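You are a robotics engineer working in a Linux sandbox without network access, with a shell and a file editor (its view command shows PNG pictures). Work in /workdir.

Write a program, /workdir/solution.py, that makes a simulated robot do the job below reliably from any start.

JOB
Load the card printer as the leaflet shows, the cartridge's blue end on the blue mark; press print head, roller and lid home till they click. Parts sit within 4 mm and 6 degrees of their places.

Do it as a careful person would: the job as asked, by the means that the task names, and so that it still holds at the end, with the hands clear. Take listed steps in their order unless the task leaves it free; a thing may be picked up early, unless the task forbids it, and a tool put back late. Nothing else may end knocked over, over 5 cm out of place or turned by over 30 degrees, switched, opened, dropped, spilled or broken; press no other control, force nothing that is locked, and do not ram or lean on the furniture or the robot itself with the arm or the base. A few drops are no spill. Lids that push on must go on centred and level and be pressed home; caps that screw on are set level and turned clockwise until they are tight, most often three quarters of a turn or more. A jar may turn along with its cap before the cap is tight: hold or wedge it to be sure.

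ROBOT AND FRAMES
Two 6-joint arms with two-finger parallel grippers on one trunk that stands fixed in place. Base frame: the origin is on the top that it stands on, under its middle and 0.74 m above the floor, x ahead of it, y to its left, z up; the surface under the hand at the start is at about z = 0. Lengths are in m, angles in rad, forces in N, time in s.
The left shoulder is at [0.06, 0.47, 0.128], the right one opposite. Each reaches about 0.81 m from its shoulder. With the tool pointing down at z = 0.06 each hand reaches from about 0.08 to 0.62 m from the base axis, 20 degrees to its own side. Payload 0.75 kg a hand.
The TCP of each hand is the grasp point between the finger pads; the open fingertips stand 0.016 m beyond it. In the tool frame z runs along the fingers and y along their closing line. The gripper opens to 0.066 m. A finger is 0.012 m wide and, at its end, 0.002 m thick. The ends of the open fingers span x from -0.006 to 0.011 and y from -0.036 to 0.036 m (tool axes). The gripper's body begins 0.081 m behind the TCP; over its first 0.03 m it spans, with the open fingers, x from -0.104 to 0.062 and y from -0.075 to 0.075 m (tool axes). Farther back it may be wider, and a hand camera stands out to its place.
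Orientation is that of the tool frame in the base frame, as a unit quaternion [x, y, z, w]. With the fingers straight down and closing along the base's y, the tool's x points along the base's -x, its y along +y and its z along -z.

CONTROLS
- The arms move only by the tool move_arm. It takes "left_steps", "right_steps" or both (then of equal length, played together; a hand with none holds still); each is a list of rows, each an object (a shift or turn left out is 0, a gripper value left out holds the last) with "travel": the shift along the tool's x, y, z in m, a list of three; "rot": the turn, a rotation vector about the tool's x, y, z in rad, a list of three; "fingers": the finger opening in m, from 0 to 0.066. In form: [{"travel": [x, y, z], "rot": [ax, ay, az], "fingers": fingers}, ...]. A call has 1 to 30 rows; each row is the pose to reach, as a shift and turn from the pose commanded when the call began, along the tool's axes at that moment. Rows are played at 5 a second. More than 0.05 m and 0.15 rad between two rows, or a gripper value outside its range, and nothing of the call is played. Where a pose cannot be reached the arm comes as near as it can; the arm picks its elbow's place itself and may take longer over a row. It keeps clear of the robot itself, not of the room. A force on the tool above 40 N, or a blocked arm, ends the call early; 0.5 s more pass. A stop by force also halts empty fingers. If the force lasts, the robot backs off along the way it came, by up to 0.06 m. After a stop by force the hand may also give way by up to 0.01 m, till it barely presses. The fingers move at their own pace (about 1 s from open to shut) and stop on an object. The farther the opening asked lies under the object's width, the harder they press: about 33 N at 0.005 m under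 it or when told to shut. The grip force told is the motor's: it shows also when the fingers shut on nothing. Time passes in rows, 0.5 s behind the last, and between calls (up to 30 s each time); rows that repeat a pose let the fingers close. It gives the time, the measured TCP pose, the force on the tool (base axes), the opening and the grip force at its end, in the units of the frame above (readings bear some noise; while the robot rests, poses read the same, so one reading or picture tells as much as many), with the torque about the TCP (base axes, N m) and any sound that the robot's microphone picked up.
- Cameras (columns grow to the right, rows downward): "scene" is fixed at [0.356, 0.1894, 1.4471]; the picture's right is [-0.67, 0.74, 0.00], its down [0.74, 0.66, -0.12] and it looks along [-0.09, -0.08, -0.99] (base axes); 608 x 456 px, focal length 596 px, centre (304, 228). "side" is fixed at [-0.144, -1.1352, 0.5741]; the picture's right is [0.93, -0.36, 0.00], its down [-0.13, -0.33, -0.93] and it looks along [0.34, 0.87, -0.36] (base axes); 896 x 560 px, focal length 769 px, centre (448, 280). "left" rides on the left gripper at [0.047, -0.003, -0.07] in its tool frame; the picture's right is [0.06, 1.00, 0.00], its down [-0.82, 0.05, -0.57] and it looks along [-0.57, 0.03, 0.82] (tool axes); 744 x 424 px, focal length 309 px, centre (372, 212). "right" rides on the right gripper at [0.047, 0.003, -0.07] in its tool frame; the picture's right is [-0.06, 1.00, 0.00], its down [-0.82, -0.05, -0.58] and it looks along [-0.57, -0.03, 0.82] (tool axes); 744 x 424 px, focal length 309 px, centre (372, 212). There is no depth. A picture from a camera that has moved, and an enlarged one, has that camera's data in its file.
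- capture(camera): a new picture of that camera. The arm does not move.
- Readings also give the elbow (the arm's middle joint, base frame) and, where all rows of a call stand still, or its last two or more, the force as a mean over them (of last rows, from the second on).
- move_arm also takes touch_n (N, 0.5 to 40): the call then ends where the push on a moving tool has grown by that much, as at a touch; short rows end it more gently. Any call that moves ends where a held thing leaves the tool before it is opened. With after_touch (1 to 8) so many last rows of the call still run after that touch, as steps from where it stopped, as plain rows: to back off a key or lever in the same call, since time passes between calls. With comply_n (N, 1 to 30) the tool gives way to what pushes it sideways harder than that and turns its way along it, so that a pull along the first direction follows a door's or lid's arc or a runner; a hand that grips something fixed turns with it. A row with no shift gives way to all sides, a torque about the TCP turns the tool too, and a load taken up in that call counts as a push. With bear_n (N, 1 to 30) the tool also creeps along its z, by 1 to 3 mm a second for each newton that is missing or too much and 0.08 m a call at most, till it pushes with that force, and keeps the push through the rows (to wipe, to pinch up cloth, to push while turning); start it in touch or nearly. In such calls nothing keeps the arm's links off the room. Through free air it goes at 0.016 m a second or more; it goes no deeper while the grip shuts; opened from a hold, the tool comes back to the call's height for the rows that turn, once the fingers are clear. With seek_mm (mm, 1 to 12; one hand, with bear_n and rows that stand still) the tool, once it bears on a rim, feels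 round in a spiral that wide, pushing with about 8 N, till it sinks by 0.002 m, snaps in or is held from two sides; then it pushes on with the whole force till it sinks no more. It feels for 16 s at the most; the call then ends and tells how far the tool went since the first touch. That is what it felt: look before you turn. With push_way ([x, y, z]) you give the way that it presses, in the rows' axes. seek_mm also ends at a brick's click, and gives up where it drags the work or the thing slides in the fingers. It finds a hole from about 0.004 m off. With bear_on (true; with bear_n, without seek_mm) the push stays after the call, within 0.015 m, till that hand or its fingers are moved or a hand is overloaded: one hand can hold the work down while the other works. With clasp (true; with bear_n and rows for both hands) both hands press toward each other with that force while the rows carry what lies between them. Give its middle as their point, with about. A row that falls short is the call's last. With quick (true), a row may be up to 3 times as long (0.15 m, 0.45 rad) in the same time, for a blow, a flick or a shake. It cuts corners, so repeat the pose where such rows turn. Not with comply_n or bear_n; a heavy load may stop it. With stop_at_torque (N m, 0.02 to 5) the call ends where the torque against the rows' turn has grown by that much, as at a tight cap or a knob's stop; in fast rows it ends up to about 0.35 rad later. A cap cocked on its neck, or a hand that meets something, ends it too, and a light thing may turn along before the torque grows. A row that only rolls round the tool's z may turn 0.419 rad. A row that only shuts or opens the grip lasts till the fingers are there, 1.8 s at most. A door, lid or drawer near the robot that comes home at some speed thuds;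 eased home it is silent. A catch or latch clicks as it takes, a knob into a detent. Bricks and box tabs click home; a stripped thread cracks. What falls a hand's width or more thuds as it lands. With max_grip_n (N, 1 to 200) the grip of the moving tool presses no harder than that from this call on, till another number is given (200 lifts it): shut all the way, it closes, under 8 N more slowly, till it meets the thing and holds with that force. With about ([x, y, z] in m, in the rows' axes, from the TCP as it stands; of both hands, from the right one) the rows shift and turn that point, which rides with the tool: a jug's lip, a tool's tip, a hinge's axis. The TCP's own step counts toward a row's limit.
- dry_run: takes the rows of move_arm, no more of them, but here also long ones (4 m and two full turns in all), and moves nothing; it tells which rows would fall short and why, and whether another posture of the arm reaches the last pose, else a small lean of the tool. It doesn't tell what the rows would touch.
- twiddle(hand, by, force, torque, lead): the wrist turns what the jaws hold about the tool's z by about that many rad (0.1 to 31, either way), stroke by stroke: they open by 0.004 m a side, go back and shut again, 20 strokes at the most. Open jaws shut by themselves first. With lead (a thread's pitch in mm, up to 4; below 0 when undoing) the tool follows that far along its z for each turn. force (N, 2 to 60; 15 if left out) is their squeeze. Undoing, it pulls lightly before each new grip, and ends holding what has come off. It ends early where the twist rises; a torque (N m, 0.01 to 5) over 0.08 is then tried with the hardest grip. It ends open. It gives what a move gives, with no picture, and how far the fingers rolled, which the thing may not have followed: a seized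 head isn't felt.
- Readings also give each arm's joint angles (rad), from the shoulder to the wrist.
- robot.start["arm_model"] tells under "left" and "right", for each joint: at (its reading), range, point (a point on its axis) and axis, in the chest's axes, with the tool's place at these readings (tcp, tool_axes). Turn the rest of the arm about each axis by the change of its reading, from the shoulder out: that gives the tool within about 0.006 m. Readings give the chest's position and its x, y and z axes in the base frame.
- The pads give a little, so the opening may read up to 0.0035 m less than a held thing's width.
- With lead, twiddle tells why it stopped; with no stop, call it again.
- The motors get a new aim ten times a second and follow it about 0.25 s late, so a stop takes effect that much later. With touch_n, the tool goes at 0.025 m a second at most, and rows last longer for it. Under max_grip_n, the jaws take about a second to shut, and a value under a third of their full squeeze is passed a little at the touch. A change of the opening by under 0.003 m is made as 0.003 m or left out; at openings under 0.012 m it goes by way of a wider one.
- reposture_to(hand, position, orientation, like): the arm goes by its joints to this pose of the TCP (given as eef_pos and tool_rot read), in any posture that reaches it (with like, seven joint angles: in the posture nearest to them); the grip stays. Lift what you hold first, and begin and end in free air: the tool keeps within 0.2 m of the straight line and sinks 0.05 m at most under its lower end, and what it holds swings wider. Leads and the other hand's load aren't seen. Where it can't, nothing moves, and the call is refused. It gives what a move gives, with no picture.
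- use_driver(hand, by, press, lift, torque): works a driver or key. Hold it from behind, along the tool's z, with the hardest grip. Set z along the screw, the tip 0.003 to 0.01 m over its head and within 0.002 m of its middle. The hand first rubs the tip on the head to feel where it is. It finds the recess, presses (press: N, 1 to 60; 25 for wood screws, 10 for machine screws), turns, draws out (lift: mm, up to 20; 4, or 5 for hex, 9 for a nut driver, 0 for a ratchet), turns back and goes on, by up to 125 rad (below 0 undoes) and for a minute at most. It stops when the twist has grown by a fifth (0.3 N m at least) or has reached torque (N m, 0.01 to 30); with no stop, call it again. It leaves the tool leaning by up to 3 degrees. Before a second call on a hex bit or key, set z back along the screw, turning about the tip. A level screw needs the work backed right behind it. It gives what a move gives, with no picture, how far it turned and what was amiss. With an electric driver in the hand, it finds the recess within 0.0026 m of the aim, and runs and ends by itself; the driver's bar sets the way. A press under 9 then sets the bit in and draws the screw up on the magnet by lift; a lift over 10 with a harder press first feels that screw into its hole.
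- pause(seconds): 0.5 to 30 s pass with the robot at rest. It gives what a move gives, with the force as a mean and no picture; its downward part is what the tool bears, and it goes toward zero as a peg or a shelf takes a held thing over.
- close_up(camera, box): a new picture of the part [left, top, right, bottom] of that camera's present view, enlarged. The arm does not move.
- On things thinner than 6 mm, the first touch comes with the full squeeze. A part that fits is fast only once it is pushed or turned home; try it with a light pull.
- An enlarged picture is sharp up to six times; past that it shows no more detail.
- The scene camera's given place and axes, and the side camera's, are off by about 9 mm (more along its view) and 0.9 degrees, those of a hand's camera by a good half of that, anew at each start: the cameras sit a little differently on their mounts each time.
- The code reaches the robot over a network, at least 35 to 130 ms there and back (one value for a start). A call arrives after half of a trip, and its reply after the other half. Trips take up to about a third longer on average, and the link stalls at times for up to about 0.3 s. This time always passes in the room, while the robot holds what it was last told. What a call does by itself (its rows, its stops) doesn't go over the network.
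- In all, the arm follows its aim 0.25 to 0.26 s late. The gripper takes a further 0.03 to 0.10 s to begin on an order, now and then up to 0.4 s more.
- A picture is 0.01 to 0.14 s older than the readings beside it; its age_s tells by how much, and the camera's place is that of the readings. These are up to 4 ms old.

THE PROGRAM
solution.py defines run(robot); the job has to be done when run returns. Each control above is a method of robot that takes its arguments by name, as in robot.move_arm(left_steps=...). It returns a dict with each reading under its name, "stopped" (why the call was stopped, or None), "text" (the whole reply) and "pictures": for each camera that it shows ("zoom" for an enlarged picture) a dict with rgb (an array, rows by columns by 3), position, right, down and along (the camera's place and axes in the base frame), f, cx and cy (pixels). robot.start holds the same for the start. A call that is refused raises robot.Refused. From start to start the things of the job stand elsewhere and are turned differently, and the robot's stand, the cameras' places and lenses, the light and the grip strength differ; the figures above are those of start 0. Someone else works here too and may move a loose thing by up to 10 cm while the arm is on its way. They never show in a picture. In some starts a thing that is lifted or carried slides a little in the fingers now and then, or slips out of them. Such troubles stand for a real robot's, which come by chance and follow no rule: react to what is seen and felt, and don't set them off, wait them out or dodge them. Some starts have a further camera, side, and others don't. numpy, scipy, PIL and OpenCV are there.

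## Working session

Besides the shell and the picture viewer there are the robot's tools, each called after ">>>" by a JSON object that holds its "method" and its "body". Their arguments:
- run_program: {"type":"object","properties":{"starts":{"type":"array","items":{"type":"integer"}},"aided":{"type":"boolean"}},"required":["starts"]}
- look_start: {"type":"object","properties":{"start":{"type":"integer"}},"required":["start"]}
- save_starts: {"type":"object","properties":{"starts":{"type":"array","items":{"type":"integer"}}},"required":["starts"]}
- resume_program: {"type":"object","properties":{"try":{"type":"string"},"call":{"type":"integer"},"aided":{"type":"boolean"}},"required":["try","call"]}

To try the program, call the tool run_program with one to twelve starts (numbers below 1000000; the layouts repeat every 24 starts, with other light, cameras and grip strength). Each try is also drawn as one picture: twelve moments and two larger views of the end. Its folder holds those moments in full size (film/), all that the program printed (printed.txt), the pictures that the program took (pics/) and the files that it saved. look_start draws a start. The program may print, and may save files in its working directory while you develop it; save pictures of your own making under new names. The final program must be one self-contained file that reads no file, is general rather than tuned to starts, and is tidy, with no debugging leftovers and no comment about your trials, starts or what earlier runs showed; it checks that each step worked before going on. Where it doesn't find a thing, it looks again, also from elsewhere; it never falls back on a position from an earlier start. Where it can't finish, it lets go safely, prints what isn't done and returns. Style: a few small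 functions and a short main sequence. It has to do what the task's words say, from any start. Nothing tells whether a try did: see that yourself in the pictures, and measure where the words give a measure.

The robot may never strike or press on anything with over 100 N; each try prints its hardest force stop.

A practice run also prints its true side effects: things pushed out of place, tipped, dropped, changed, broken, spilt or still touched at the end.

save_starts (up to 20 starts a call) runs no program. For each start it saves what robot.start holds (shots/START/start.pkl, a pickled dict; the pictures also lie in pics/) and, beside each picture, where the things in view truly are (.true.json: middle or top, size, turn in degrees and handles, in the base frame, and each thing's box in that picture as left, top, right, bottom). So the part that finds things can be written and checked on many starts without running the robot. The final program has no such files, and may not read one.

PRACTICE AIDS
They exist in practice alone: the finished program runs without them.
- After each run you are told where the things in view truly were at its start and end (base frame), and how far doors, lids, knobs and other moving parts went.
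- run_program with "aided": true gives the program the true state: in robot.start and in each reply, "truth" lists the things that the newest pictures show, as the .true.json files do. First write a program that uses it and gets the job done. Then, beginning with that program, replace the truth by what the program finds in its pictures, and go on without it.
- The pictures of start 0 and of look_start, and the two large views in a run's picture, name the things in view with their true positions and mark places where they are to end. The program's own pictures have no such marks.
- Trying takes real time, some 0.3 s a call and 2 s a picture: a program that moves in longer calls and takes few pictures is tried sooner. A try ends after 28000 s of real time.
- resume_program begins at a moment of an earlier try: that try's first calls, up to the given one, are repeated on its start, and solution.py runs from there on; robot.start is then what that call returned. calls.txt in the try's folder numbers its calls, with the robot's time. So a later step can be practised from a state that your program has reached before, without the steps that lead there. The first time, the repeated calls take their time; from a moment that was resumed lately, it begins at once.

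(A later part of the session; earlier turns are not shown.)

```bash
cd /workdir && cat src/b_shapes.py; cat wrap.py
```

```text
# ---------------------------------------------------------------- what the things look like

# Bounds on log(red / green), log(green / blue) and log(brightness / the table's), after white balance.
COLOURS = {
    'table': ((-0.30, -0.05), (0.03, 0.28), (-0.9, 0.6)),
    'green': ((-3.0, -0.42), (0.18, 3.0), (-3, 3)),
    'yellow': ((-0.08, 0.33), (0.55, 4.0), (-3, 3)),
    'orange': ((0.32, 0.95), (0.38, 4.0), (-3, 3)),
    'red': ((0.45, 3.0), (-0.15, 0.36), (-3, 3)),
    'blue': ((-1.2, -0.2), (-2.0, -0.3), (-3, 3)),
    'slate': ((-0.36, -0.05), (-0.34, -0.08), (-1.5, 0.15)),
    'white': ((-0.05, 0.12), (-0.1, 0.14), (-0.25, 3)),
    'grey': ((-0.09, 0.12), (-0.14, 0.08), (-1.6, 0.5)),
    'dark': ((-0.12, 0.12), (-0.16, 0.10), (-3, -0.3)),
}
ANY, BEHIND = len(COLOURS), len(COLOURS) + 1
TINT = {name: i for i, name in enumerate(COLOURS)} | {None: ANY}


def span(half, middle=0):
    return middle - half, middle + half


class Shape:
    """A thing as coloured boxes, with points every `pitch` along its edges. Sizes are given in mm."""

    def __init__(self, pitch, thin=False):
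        self.pitch, self.thin, self.edges = pitch, thin, np.zeros((0, 14))
        self.boxes, self.tints = np.zeros((0, 2, 3)), []

    def edge(self, a, b, faces=(0, 0, 1, 0, 0, 1), radius=0, weight=1):
        a, b = np.array(a, float), np.array(b, float)
        n = max(1, round(norm(b - a) / self.pitch))
        points = a + (0.04 + 0.92 * (np.arange(n)[:, None] + 0.5) / n) * (b - a)
        rest = np.tile(np.r_[unit(b - a), faces, radius * MM, weight], (n, 1))
        self.edges = np.vstack([self.edges, np.hstack([points * MM, rest])])

    def rectangle(self, x, y, z, weight=1):
        corners = [(x[0], y[0], z), (x[1], y[0], z), (x[1], y[1], z), (x[0], y[1], z)]
        for i in range(4):
            self.edge(corners[i - 1], corners[i], weight=weight)

    def box(self, x, y, z, colour=None):
        self.boxes = np.concatenate([self.boxes, np.sort([x, y, z]).T[None] * MM])
        self.tints.append(TINT[colour])

    def block(self, x, y, z, colour=None, radius=0, joined='', weight=1):
        """A box with its edges, but for those of the faces in `joined` (x, y, z: low; X, Y, Z: high)."""
        self.box(x, y, z, colour)
        ends, axes = np.sort([x, y, z]), np.eye(3)
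        for k, a, b in itertools.product(range(3), (0, 1), (0, 1)):
            i, j = (k + 1) % 3, (k + 2) % 3
            if 'xyzXYZ'[i + 3 * a] not in joined and 'xyzXYZ'[j + 3 * b] not in joined:
                p = axes[i] * ends[i, a] + axes[j] * ends[j, b]
                faces = np.r_[axes[i] * (2 * a - 1), axes[j] * (2 * b - 1)]
                self.edge(p + axes[k] * ends[k, 0], p + axes[k] * ends[k, 1], faces, radius, weight)

    def walls(self, y, hx, hy, thick, z, colour):
        for g in (-1, 1):
            self.box((g * hx, g * (hx + thick)), span(hy + thick, y), z, colour)
            self.box(span(hx + thick), (y + g * hy, y + g * (hy + thick)), z, colour)

    def socket(self, y, hx, hy, z, thick, colour):
        """A low frame with a bevel inside; z holds the heights of its foot, bevel and top."""
        self.walls(y, hx, hy, thick, z[:2], colour)
        self.walls(y, hx + thick - 1, hy + thick - 1, 1, z[1:], colour)
        for grow, height, weight in ((0, z[0], 1), (0, z[1], 0.5), (thick, z[0], 1), (thick, z[2], 1)):
            self.rectangle(span(hx + grow), span(hy + grow, y), height, weight)

    def bounds(self):
        return np.array([self.boxes[:, 0].min(0), self.boxes[:, 1].max(0)])

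    def outline(self, eye):
        """Edge points as seen from `eye`: on the rounded edge, on the sharp one, direction, weight."""
        sharp, along, n1, n2 = (self.edges[:, i:i + 3] for i in (0, 3, 6, 9))
        radius, weight = self.edges[:, 12:13], self.edges[:, 13]
        sight = unit(eye - sharp)
        a, b = (n1 * sight).sum(1), (n2 * sight).sum(1)
        out = unit(np.cross(along, sight))
        out = np.where((a * b < 0)[:, None], out * np.sign((out * (n1 + n2)).sum(1))[:, None], unit(n1 + n2))
        crease = np.where(a * b < 0, 1, np.clip(1 - radius[:, 0] / (2 * MM), 0, 1))
        return sharp + radius * (out - n1 - n2), sharp, along, weight * crease * (np.maximum(a, b) > 0)

    def cast(self, eye, points, grow=0.):
        """For rays from `eye`: where each first meets a box (1 is at its point), its colour and its face's axis."""
        slope, ends = 1 / (points - eye + 1e-12), self.boxes + [[-grow], [grow]] - eye
        near, far = -np.inf, np.inf
        for k in range(3):
            a, b = ends[:, 0, k] * slope[:, k:k + 1], ends[:, 1, k] * slope[:, k:k + 1]
            near, far = np.maximum(near, np.minimum(a, b)), np.minimum(far, np.maximum(a, b))
        near = np.where((near < far) & (far > 0), near, np.inf)
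        first, box = near.min(1), near.argmin(1)
        tints = np.where(np.isinf(first), BEHIND, np.array(self.tints)[box])
        return first, tints, (ends[box] * slope[:, None]).min(1).argmax(1)


FLOOR, BAY, HEAD_Y, ROLLER_Y, TRAY_Y = 60.6, 65, 85, -3, -110


def printer_shape():
    s = Shape(7)
    s.block(span(75), span(175), (2, 60), 'white', 8, weight=0.3)
    s.block(span(68), span(104, BAY), (60, 98.5), joined='z')
    s.boxes, s.tints = s.boxes[:1], s.tints[:1]
    s.walls(BAY, 58, 94, 10, (60, 98.5), 'white')
    s.walls(BAY, 58, 94, 4.1, (98.5, 105), 'dark')
    s.walls(BAY, 58, 94, 6.1, (98.5, 99), 'dark')
    s.box(span(58), span(94, BAY), (60, FLOOR), 'dark')
    s.box(span(32), span(48, TRAY_Y), (60, 60.3), 'dark')
    for grow, z in ((0, 98.5), (0, 105), (4.1, 105), (6.1, 98.5)):
        s.rectangle(span(58 + grow), span(94 + grow, BAY), z, 0.5)
    for y, colour in ((HEAD_Y - 40, 'blue'), (HEAD_Y + 40, 'orange')):
        s.box(span(20), span(14, y), (60, FLOOR + 0.3), colour)
        s.rectangle(span(20), span(14, y), FLOOR + 0.3, 3)
    s.socket(HEAD_Y, 30.5, 12.5, (FLOOR, 64.5, 67.8), 3.1, 'green')
    s.socket(ROLLER_Y, 33.5, 10.5, (FLOOR, 64.5, 67.8), 3.1, 'yellow')
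    s.socket(HEAD_Y, 38.5, 60.5, (FLOOR, 67.7, 72), 3.1, 'dark')
    s.socket(TRAY_Y, 31.6, 47.6, (60.2, 66, 72), 3.1, 'dark')
    return s


def head_shape():
    s = Shape(2.5)
    s.block(span(12), span(30), (0, 9), None, 0.5)
    s.block(span(6), span(14), (7, 29), 'green', 2, 'z', 2)
    s.rectangle(span(6), span(14), 9.3, 2)
    for y in (-27, -23, -19, 19, 23, 27):
        s.block(span(10), span(0.8, y), (9, 14.2), joined='z', weight=0.3)
    return s


def roller_shape():
    s = Shape(2.5)
    s.block(span(10), span(33), (18.7, 21.8), 'yellow', 0.6)
    s.block(span(6), span(14), (20, 43.8), 'yellow', 2, 'z')
    for g in (-1, 1):
        s.block(span(10), (30 * g, 33 * g), (0, 18.7), 'yellow', 0.6, 'Z')
        s.box(span(5.5 + 1.8 * g), span(30), span(5.5 - 1.8 * g, 9.4))
        for k in (-1, 1):
            s.edge((8 * g, -29, 9.4 + 8 * k), (8 * g, 29, 9.4 + 8 * k), (g, 0, 0, 0, 0, k), 8, 0.4)
    return s


def cartridge_shape():
    s = Shape(4)
    for g, colour in ((-1, 'blue'), (1, 'orange')):
        s.block((35 * g, 38 * g), span(60), (0, 38), None, 0.8, weight=0.6)
        s.block(span(38), (22 * g, 58 * g), (38, 41), colour, 0.8)
    s.block(span(38), span(7), (38, 41), 'grey', 0.8)
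    s.block(span(17), span(6), (39, 62), 'grey', 2, 'z')
    s.box(span(35), span(52), (12, 35))
    return s


def plate_shape(x, y, thick, radius, tab, top, colour, pitch):
    s = Shape(pitch)
    s.block(span(x), span(y), (0, thick), colour, radius)
    if tab:
        s.block(span(6), span(tab), (thick - 2, top), colour, 2, 'z')
    return s


def lid_shape():
    s = plate_shape(68, 104, 32, 0.1, 30, 56, 'slate', 6)
    s.boxes[0, 0, 2] = 28 * MM
    s.walls(0, 64, 100, 4, (0, 28), 'slate')
    for z in (0, 28):
        for a, b in itertools.pairwise([(-64, -100, z), (64, -100, z), (64, 100, z), (-64, 100, z), (-64, -100, z)]):
            s.edge(a, b, (0, 0, -1, 0, 0, -1), weight=0.5)
    return s


def hopper_shape():
    s = Shape(4, thin=True)
    s.block(span(31), span(47), (0, 3.3), 'grey', joined='yY')
    for g, k in itertools.product((-1, 1), (-1, 1)):
        s.block((27.8 * k, 31 * k), (22 * g, 47 * g), (0, 51.5), 'grey', joined='yY'[g > 0] + 'Z')
        s.block((29.9 * k, 31 * k), (22 * g, 47 * g), (51.5, 55.7), 'grey', joined='Xx'[k > 0] + 'z')
        for inset, z in ((3.2, 3.3), (3.2, 51.5), (1.1, 55.7)):
            s.edge(((31 - inset) * k, 22 * g, z), ((31 - inset) * k, (47 - inset) * g, z))
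            s.edge((0, (47 - inset) * g, z), ((31 - inset) * k, (47 - inset) * g, z))
    for g in (-1, 1):
        s.block(span(31), (43.8 * g, 47 * g), (0, 51.5), 'grey', joined='Yy'[g > 0] + 'Z')
        s.block(span(31), (45.9 * g, 47 * g), (51.5, 55.7), 'grey', joined='Yy'[g > 0] + 'z')
    return s


def fingers_shape(width):
    s = Shape(2)
    s.box(span(0.1), span(width / MM / 2), (20, 20.2))
    for g in (-1, 1):
        for a, b, weight in (((8.5, 0, 15.7), (-1.4, 0, 15.7), 3), ((-1.4, 0, 15.7), (-17.4, 4.4, -30), 1),
                             ((8.5, 1.9, 15.7), (16.7, 19.7, -25), 1)):
            s.edge(*(np.add([a, b], [0, width / MM / 2, 0]) * [1, g, 1]), (0, 0, -1, 0, 0, -1), weight=weight)
    return s


def leaflet_shape():
    s = Shape(12)
    s.block(span(150), span(210), (-2, 0), 'white', joined='z')
    return s


def room_shape():
    """The leaning mast between the arms, and the space round their bases that the arms keep out of."""
    s = Shape(1)
    s.box(span(48), span(48), (0, 90))
    for z in range(90, 600, 40):
        s.box(span(42, 20 - 0.4 * z), span(32), (z, z + 40))
    for y, a in itertools.product((-470, 470), np.arange(9, 90, 9) * DEG):
        s.box(span(124 * np.cos(a), 60), span(124 * np.sin(a), y), (0, 86))
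    return s


SHAPES = {'printer': printer_shape(), 'head': head_shape(), 'roller': roller_shape(), 'cartridge': cartridge_shape(),
          'lid': lid_shape(), 'hopper': hopper_shape(),
          'pack': plate_shape(27, 43, 30, 0.4, 0, 0, 'white', 4),
          'weight': plate_shape(26, 42, 10, 1.5, 18, 34, 'red', 4), 'leaflet': leaflet_shape()}


def lying(name, T):
    """The pose of a thing that is turned as in T and touches the table at the origin."""
    R = shift(*-T[:3, 3]) @ T
    return shift(z=-min(apply(R, corners(*box.T / MM))[:, 2].min() for box in SHAPES[name].boxes)) @ R


def centred(name, T):
    """Pose T shifted so that the thing's middle is over the origin."""
    return shift(*-apply(T, SHAPES[name].bounds().mean(0))[:2]) @ T


# How a part may rest other than upright: the axis that it is turned about, by how much, and how rare that is.
USUAL, STEADY, SHAKY, LEANING = 0.03, 0.04, 0.06, 0.08
TIPPED = {'head': [(1, 90, 0), (1, 107, USUAL), (0, 90, SHAKY), (0, 133, SHAKY), (0, 180, SHAKY)],
          'roller': [(1, 90, 0), (1, 100, SHAKY), (0, 90, STEADY), (0, 131, SHAKY), (0, 180, SHAKY)],
          'cartridge': [(axis, g * a, rarity) for g in (-1, 1)
                        for axis, a, rarity in ((1, 90, STEADY), (0, 90, STEADY), (1, 135, SHAKY), (0, 158, SHAKY))],
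          'lid': [(1, 90, STEADY), (1, 159, SHAKY), (0, 180, SHAKY)],
          'hopper': [(1, 90, STEADY), (0, 90, STEADY), (0, 180, SHAKY)], 'pack': [(1, 90, STEADY), (0, 90, STEADY)],
          'weight': [(1, 130, STEADY), (0, 135, STEADY), (1, 90, SHAKY), (0, 90, SHAKY), (0, 180, SHAKY)]}
RESTS = {name: [(EYE, 0)] + [(lying(name, turn(axis, a * DEG)), rarity) for axis, a, rarity in TIPPED.get(name, [])]
         for name in SHAPES} | {'leaflet': [(shift(z=0.133) @ turn(1, -60 * DEG), 0)]}
KEY_COLOUR = {'printer': [], 'leaflet': [], 'lid': ['slate'], 'cartridge': ['blue', 'orange'], 'weight': ['red'],
              'roller': ['yellow'], 'head': ['green'], 'pack': ['white'], 'hopper': ['grey', 'white']}
KEY_TINTS = {name: [TINT[colour] for colour in colours] for name, colours in KEY_COLOUR.items()}
SMALL = 'head', 'roller'
ROOM = room_shape()


def twins(name, T):
    """The poses in which a thing is the same as at T: each part but the cartridge can be turned half round."""
    return [T] if name in ('cartridge', 'printer', 'leaflet') else [T, T @ turn(2, np.pi)]


def ways_to_lie(name, dropped):
    """Groups of poses at the origin: each rest by itself, and for a dropped part all others by their tilt."""
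    arc = 2 * np.pi / len(twins(name, EYE))
    leanings = [[lying(name, turn(0, tilt) @ turn(2, a)) for a in np.arange(0, arc - 0.1, 20 * DEG / np.sin(tilt))]
                for tilt in np.arange(20, 90 if name == 'pack' else 180, 20) * DEG]
    return [[rest] for rest, rarity in RESTS[name] if dropped or rarity <= USUAL] + leanings * dropped
"""Dev wrapper: runs core.run with logging. Writes trace.txt and overlays oNNN.jpg in the run folder."""
from dev import *
import core, traceback, re
from t3 import err
from d3 import loadfirst
T0=time.time()
class Rec:
    def __init__(s,r): s.r=r; s.start=r.start; s.Refused=r.Refused; s.n=0; s.all={}; s.truth={}; s.wasfree={}; s.cen={}; s.t=0; s.take(r.start)
    def take(s,a):
        s.fresh=truth([t for t in a.get('truth',[]) or [] if t['name'] in NAME])
        for n,T in s.fresh.items():
            c=np.array(next(t["centre"] for t in a["truth"] if NAME.get(t["name"])==n)); d=norm(c-s.cen.get(n,c)); s.cen[n]=c
            if d>.004 and C and n in C.belief.parent and C.belief.parent[n] not in SIDE and s.wasfree.get(n): log('  MOVED',n,f'{d*1e3:.0f} mm')
            s.wasfree[n]=not(C and C.belief.parent.get(n) in SIDE)
        s.truth.update(s.fresh); s.raw={NAME.get(t['name']):t for t in a.get('truth',[]) or []}
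        s.all.update(s.raw)
    def __getattr__(s,n):
        def f(**k):
            if time.time()-T0>CFG.get('cap',1500) and n=='move_arm': raise TimeoutError('cap')
            a=getattr(s.r,n)(**k); s.n+=1; s.take(a); s.t=a.get('time',s.t)
            if n=='move_arm':
                extra=[l for l in a['text'].split('\n') if not re.match(r'(left_|right_|time:|chest|\w+ joints allow|stops so far|stopped in)',l) and l.strip()]
                if extra or a['stopped']: log('  TEXT',(a['stopped'] or '')[:95],extra)
            return a
        return f
F=None; R=None; C=None; K=[0]; SC=[]
def log(*a): print(f'[{R.n}]',*a,file=F,flush=True)
def fm(x,d=1): return '('+' '.join(f'{v:.{d}f}' for v in x)+')'
def wrapf(o,n,after=None,before=None):
    f=getattr(o,n)
    def g(*a,**k):
        if before: before(*a,**k)
        try: r=f(*a,**k)
        except Trouble as e:
            if not getattr(e,'said',0): log('TROUBLE in',n,':',e); e.said=1
            raise
        if after: after(r,*a,**k)
        return r
    setattr(o,n,g)
def a_pic(v,c,*a,**k):
    global C; C=c
    if not hasattr(c,'first'): c.first=v
def b_look(c,*a,**k):
    if hasattr(c,'first'): del c.first
    SC.clear()
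def a_search(r,shape,*a,**k): a_search.last=r[0]
def a_sight(r,c,n,v): SC.append(f'{n[:3]}{"" if r else "!"}{a_search.last*100:.0f}/{getattr(c.belief,"surprise",0):.0f}')
def a_match(r,w,*a): SC.append(f'?{w.name[:3]}{r[0]*100:.0f}'+(f'd{len(a[2])}' if w.dropped else ''))
def a_look(seen,c,cam,*w,**k):
    v=c.first; im=cv2.resize((255*(v.rgb/255.)**.7*(.75+.25*v.free[...,None])).astype(np.uint8),None,fx=1,fy=1)
    for n in c.known(*c.lost): draw(n,v,c.belief.relate(n,v.camera)[0],im,1,(255,0,255) if n in seen else (255,255,0),c.hiders(n,v))
    K[0]+=1; cv2.imwrite(f'o{K[0]:03d}.jpg',im[...,::-1],[1,88]); o=''
    ld=cam in SIDE and c.load_of(cam)
    if ld:
        S=SEATS[ld]; e=min((gap(c.belief.pose(S.holder)@S.pose@turn(2,a),c.belief.pose(ld)) for a in (0,np.pi)),key=lambda e:norm(e[3:]))*U
        h=c.belief.parent[ld]; o=' inhand '+fm(untwist(inv(PAD)@c.belief.local[ld]@MV[0].grasp.tool@PAD)*U)+(' off '+fm(e) if norm(e[:2])<20 else '')
        if ld in R.raw and S.holder in R.truth and norm(e[:2])<20:
            t=R.raw[ld]; H=R.truth[S.holder]; H=shift(*H[:3,3]) if S.holder=='printer' else H
            o+=' true '+fm((np.array(t['centre'])-apply(H@S.pose,np.array([0,0,t['size'][2]/2])))*1e3,0)+f' {t["yaw"]:.0f} {t["tilt"]}'
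    if ld and ld in R.raw:
        t=R.raw[ld]; T=c.belief.pose(ld); o+=' ERR '+fm((np.array(t['centre'])-apply(T,np.array([0,0,t['size'][2]/2])))*1e3,0)+f' tilt {t["tilt"]}/{np.arccos(min(1,T[2,2]))/DEG:.0f}'
    for n in w:
        if n in seen and n in R.raw and n in SEATS and len(w)==1:
            t=R.raw[n]; T=c.belief.pose(n); o+=' err '+fm((np.array(t['centre'])-apply(T,np.array([0,0,t['size'][2]/2])))*1e3,0)+f' tilt {t["tilt"]}/{np.arccos(np.clip(T[2,2],-1,1))/DEG:.0f}'
    log(f' look{K[0]}',cam,' '.join(SC),o)
MV=[None]
def a_plan(m,c,n,f):
    if m is None: return log('NO PLAN',n)
    MV[0]=m; log('PLAN',n,m.grasp.hand,f'{m.grasp.thickness*1e3:.0f}','SKEW'*(not np.allclose(m.pick,m.grasp.tool)),f'lean {lean(c.belief.pose(n)@m.pick)/DEG:.0f}>{lean(m.goal@m.grasp.tool)/DEG:.0f}',fm(c.belief.pose(n)[:2,3],2),'>','seat' if m.last else fm(m.goal[:2,3],2)+f' tilt {np.arccos(np.clip(m.goal[2,2],-1,1))/DEG:.0f}',f't={R.t}')
def a_settle(r,a,T,*x,**k): log('  settle',fm(gap(T,a.belief.pose(a.hand))*U),f'{R.n-a.n0} calls')
def b_settle(a,*x,**k): a.n0=R.n
def a_grip(r,a,o,**k): log(f'  grip {o*1e3:.0f} -> {a.width*1e3:.1f} {a.reply[a.hand+"_grip_force"]}N')
def a_follow(r,a,P,push=0.,free=True,**k):
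    if not free: log(f'  touch push {push} lag',fm(gap(a.belief.tool(a.hand,a.goal),a.belief.pose(a.hand))*U),'F',fm(a.reply.get(a.hand+'_mean force',a.reply[a.hand+'_wrist_force']),0))
wrapf(Cell,'picture',a_pic); wrapf(Cell,'look',a_look,b_look); wrapf(core,'search',a_search); wrapf(Cell,'sight',a_sight); wrapf(Witness,'best_pose',a_match)
wrapf(core,'plan',a_plan); wrapf(Arm,'settle',a_settle,b_settle); wrapf(Arm,'grip',a_grip); wrapf(Arm,'follow',a_follow)
for n in ('reach_for','pick_up','find','recover','fallen','draw_near','pull_clear'):
    wrapf(core,n,None,(lambda n:lambda *a,**k:log(n.upper()))(n) if n in('pick_up','recover','fallen','draw_near','pull_clear') else None)
for n in ('insert','set_down','line_up','sinks_to','press','let_go','check','arrive'):
    wrapf(Carry,n,(lambda n:lambda r,c,*a,**k:log(' ',n,'->',r,'off',fm(c.off()*U)))(n) if n in('sinks_to','press','line_up') else None,(lambda n:lambda *a,**k:log(n.upper()))(n) if n in('insert','set_down','let_go') else None)
def a_fing(r,c,h,v): SC.append(f'FING{a_search.last*100:.0f}'+('' if h not in c.unsighted else '!'))
wrapf(Cell,'sight_fingers',a_fing)
def a_seated(r,c,n):
    if r: log('SEATED',n,f't={R.t}')
wrapf(core,'seated',a_seated)
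HELD=[]
def b_load(c,n,arm,v):
    if CFG.get('held'): HELD.append(dict(name=n,k=K[0]+1,cam=v.camera,rgb=v.rgb,up=v.up,f=v.f,centre=v.centre,table=v.table,free=v.free,M=c.belief.relate(n,v.camera)[0],local=c.belief.local[n],true=R.raw.get(n),pose=c.belief.pose(n),tool=MV[0].grasp.tool))
def a_load(r,c,n,arm,v): SC.append(f'H:{n[:3]}'+('' if n in SMALL else f'{a_search.last*100:.0f}/{getattr(c.belief,"surprise",0):.0f}'))
wrapf(Cell,'sight_load',a_load,b_load)
# ---- discovery data
SEEN=[]
def packview(v): return dict(cam=v.camera,png=cv2.imencode('.png',v.rgb)[1],f=v.f,centre=v.centre,up=v.up,table=v.table,free=cv2.imencode('.png',v.free)[1])
def a_match2(r,w,spot,*a):
    c,n,v=C,w.name,w.view
    if not w.dropped: return
    SEEN.append(dict(name=n,call=R.n,k=K[0]+1,view=packview(v),C=c.belief.pose(v.camera),spot=spot,poses={m:c.belief.pose(m) for m in c.known()},lost=set(c.lost),score=r[0],T=r[1],true=R.all.get(n),fresh=n in R.raw,printer=R.all.get('printer')))
wrapf(Witness,'best_pose',a_match2)
# ---- injected drops
import random
INJ=dict(left=None,done=collections.Counter()); CFG=json.load(open('/workdir/inject.json')) if os.path.exists('/workdir/inject.json') else {}
def b_carry(c,*a,**k):
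    last=c.holder is not None; p=CFG.get(c.name,CFG.get('p',0))*(1 if last else CFG.get('table',.3))
    INJ['on']=INJ['done'][c.name]<CFG.get('max',1) and random.random()<p
    INJ['at']=random.uniform(*CFG.get('range',(.15,1)))
wrapf(Carry,'arrive',None,b_carry)
ofollow=Arm.follow; otravel=core.travel
def travel2(cell,arm,T):
    n=cell.load_of(arm.hand)
    if not(n and INJ.get('on')): return otravel(cell,arm,T)
    INJ['on']=False; INJ['done'][n]+=1; got=[]
    Arm.follow=lambda a,P,**k: got.extend(P)
    try: otravel(cell,arm,T)
    finally: Arm.follow=ofollow
    P=[arm.goal]
    for q in got: P+=strides(arm.side,P[-1],q,.03)
    k=max(1,int(INJ['at']*(len(P)-1))); arm.follow(P[1:k+1])
    log('INJECT',n,f'{k}/{len(P)}',fm(cell.belief.pose(n)[:3,3]-np.r_[cell.belief.pose('printer')[:2,3],0],3))
    with contextlib.suppress(Trouble): arm.follow((P[k+1:k+3]+[P[min(k+2,len(P)-1)]]*3)[:3],fingers=min(OPEN,arm.width+.012))
    arm.play([arm.aim]*3); arm.grip(0.)
    raise Trouble('injected: the held thing left the tool',SLIP)
core.travel=travel2
def a_fallen(r,c,n):
    R.capture(camera='scene'); t=R.raw.get(n); log('  fell',n,'thought',fm(c.belief.pose(n)[:3,3],3),'true',t and (t['centre'],t['yaw'],t['tilt']),'printer',fm(c.belief.pose('printer')[:2,3],3))
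wrapf(core,'fallen',a_fallen)
# ---- seat check
CF=[]; TEST=[]
def b_wit(c,*a): b_look(c)
def a_wit(w,c,hand,n): a_look(set(),c,hand); CF.append(dict(name=n,k=K[0],view=packview(w.view),C=w.pose,poses={m:c.belief.pose(m) for m in c.known()},lost=set(c.lost),true=R.all.get(n),holder=R.all.get(SEATS[n].holder)))
wrapf(Cell,'witness',a_wit,b_wit)
def a_test(r,W,T,d):
    if not W[0].dropped: TEST.append(f'{r[0]:.2f}'+fm(gap(T,r[1])*U,0))
wrapf(core,'testimony',a_test)
def a_conf(r,c,a,n):
    t,h=R.all[n],R.all[SEATS[n].holder]; H=truth([h])[SEATS[n].holder]; H=shift(*H[:2,3]) if SEATS[n].holder=='printer' else H
    log('CONFIRM',n,'LOST' if n in c.lost else 'ok' if c.belief.parent[n] else 'OFF',*TEST,'true',fm((np.array(t['centre'])-apply(H@SEATS[n].pose,np.array([0,0,t['size'][2]/2])))*1e3,0),t['yaw'],t['tilt']); TEST.clear()
wrapf(core,'confirm',a_conf)
ogoes=Carry.goes_in
def goes2(c,seat,*a):
    if seat.clicks or INJ['done']['mis'+c.name]>=CFG.get('mismax',1) or random.random()>=CFG.get('mis',{}).get(c.name,0): return ogoes(c,seat,*a)
    INJ['done']['mis'+c.name]+=1; a=random.uniform(0,6.3); r=random.uniform(5,12)*MM; c.aside=shift(r*np.cos(a),r*np.sin(a)); log('INJECT aside',fm(c.aside[:2,3]*1e3))
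    c.line_up(seat.depth+4*MM); c.arm.line(c.tool(seat.depth-2*MM),3*MM,free=False); return True
Carry.goes_in=goes2
def b_letgo(c,*a,**k):
    arm=c.arm
    if CFG.get('wedge') and c.name=='head' and abs(c.grasp.thickness-.028)<.002 and lean(c.belief.pose(arm.hand))<25*DEG and c.goal[2,2]>.9:
        log('INJECT wedge'); arm.follow([arm.q]*2,free=False); arm.grip(arm.width+3*MM); arm.line(shift(z=-11*MM)@c.belief.pose(arm.hand),3*MM,free=False); arm.grip(0.)
    if c.holder and c.name in CFG.get('unseen',{}) and not INJ['done']['un'+c.name] and random.random()<CFG['unseen'][c.name]: INJ['done']['un'+c.name]+=1; INJ['blind']=c.name; log('INJECT unseen',c.name)
wrapf(Carry,'let_go',None,b_letgo)
ocheck=Cell.check_on
def check2(c,n,v):
    if INJ.get('blind')==n: INJ['blind']=None; return False
    return ocheck(c,n,v)
Cell.check_on=check2
ogoes3=Carry.goes_in
def goes3(c,seat,last):
    if c.name in CFG.get('rim',{}) and not INJ['done']['rim'+c.name]:
        INJ['done']['rim'+c.name]+=1
        if random.random()<CFG['rim'][c.name]: c.aside=shift(0,random.choice([-6,6])*MM); log('INJECT rim')
    return ogoes3(c,seat,last)
Carry.goes_in=goes3
def b_next(c,n,f):
    if INJ['done']['sink'+n] or n in c.lost: return
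    INJ['done']['sink'+n]+=1
    if random.random()<CFG.get('sink',0): log('INJECT sink',n); c.belief.put(n,None,shift(.02,.02,-.12)@c.belief.pose(n),FALLEN/2)
wrapf(core,'next_move',None,b_next)
r0=Witness.raised
def r1(w,T):
    V=r0(w,T)
    if V is not T: SC.append(f'^{(V[2,3]-T[2,3])*1e3:.0f}')
    return V
Witness.raised=r1
oload=core.load
def load2(cell,name):
    try: oload(cell,name)
    except Hopeless as e:
        log('HOPELESS',e); print('HOPELESS',e)
        if not CFG.get('go on'): raise
        for arm in cell.busy(): core.recover(cell,arm)
core.load=load2
def dump(cell,name):
    fw=cell.overview,cell.clutter; cell.overview=cell.clutter=None
    if not os.path.exists('first.pkl'): pickle.dump(dict(view=packview(fw[0]),pose=cell.belief.pose('scene camera'),clutter=fw[1].astype(np.float16)),open('first.pkl','wb'))
    dr=cell.dropped; cell.dropped={n:[] for n in dr}
    r=cell.robot; cell.robot=None; first=cell.__dict__.pop('first',None)
    for a in cell.arms.values(): a.robot=None; a.reply={k:v for k,v in getattr(a,'reply',{}).items() if k!='pictures'}
    sc=r.start['pictures']['scene']
    pickle.dump((cell,name,{**sc,'rgb':np.zeros(sc['rgb'].shape,bool)[...,:1]},R.all),open(f'state_{R.n}.pkl','wb'))
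    cell.robot=r; cell.dropped=dr; cell.overview,cell.clutter=fw
    for a in cell.arms.values(): a.robot=r
    log('STATE')
wrapf(core,'reach_for',None,lambda cell,name,f:dump(cell,name))
wrapf(core,'recover',None,lambda cell,arm:dump(cell,arm.grasp.part))
def restore(path,robot=None):
    cell,name,sc,truths=pickle.load(open(path,'rb')); cell.robot=robot
    for a in cell.arms.values(): a.robot=robot
    if robot: robot.start={**robot.start,'pictures':{'scene':sc}}; robot.all={**truths,**robot.all}
    loadfirst(cell,os.path.dirname(path))
    return cell,name
def resumed():
    global C
    cell,name=restore('/workdir/runs/%s/state_%d.pkl'%tuple(CFG['resume']),R); C=cell; R.n=CFG['resume'][1]
    MV[0]=next((Move(a.grasp,a.grasp.tool,EYE,False) for a in cell.busy()),0)
    if CFG.get('probe'): return __import__(CFG['probe']).probe(cell,R,log)
    for n in list(SEATS)[list(SEATS).index(name):][:CFG.get('parts',1)]: core.load(cell,n)
    core.withdraw(cell)
def run(robot):
    random.seed(int(robot.start['left_eef_pos'][0]*1e4)+CFG.get('seed',0))
    global F,R,T0
    T0=time.time()
    F=open('trace.txt','w'); R=Rec(robot); t=time.time()
    if CFG.get('fresh'): R.start={**robot.start,'pictures':{c:R.capture(camera=c)['pictures'][c] for c in ('scene','left','right')}}
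    try: resumed() if CFG.get('resume') else core.run(R)
    except Exception: log(traceback.format_exc()); print(traceback.format_exc()[-600:])
    R.capture(camera='scene')
    pickle.dump(SEEN,open('seen.pkl','wb')); pickle.dump(CF,open('confirm.pkl','wb'))
    if CFG.get('held'): pickle.dump(HELD,open('held.pkl','wb'))
    log(f'END real {time.time()-t:.0f}s')
    for n,t in R.all.items(): n and log('  truth',n,t['centre'],t['yaw'],t['tilt'])
```

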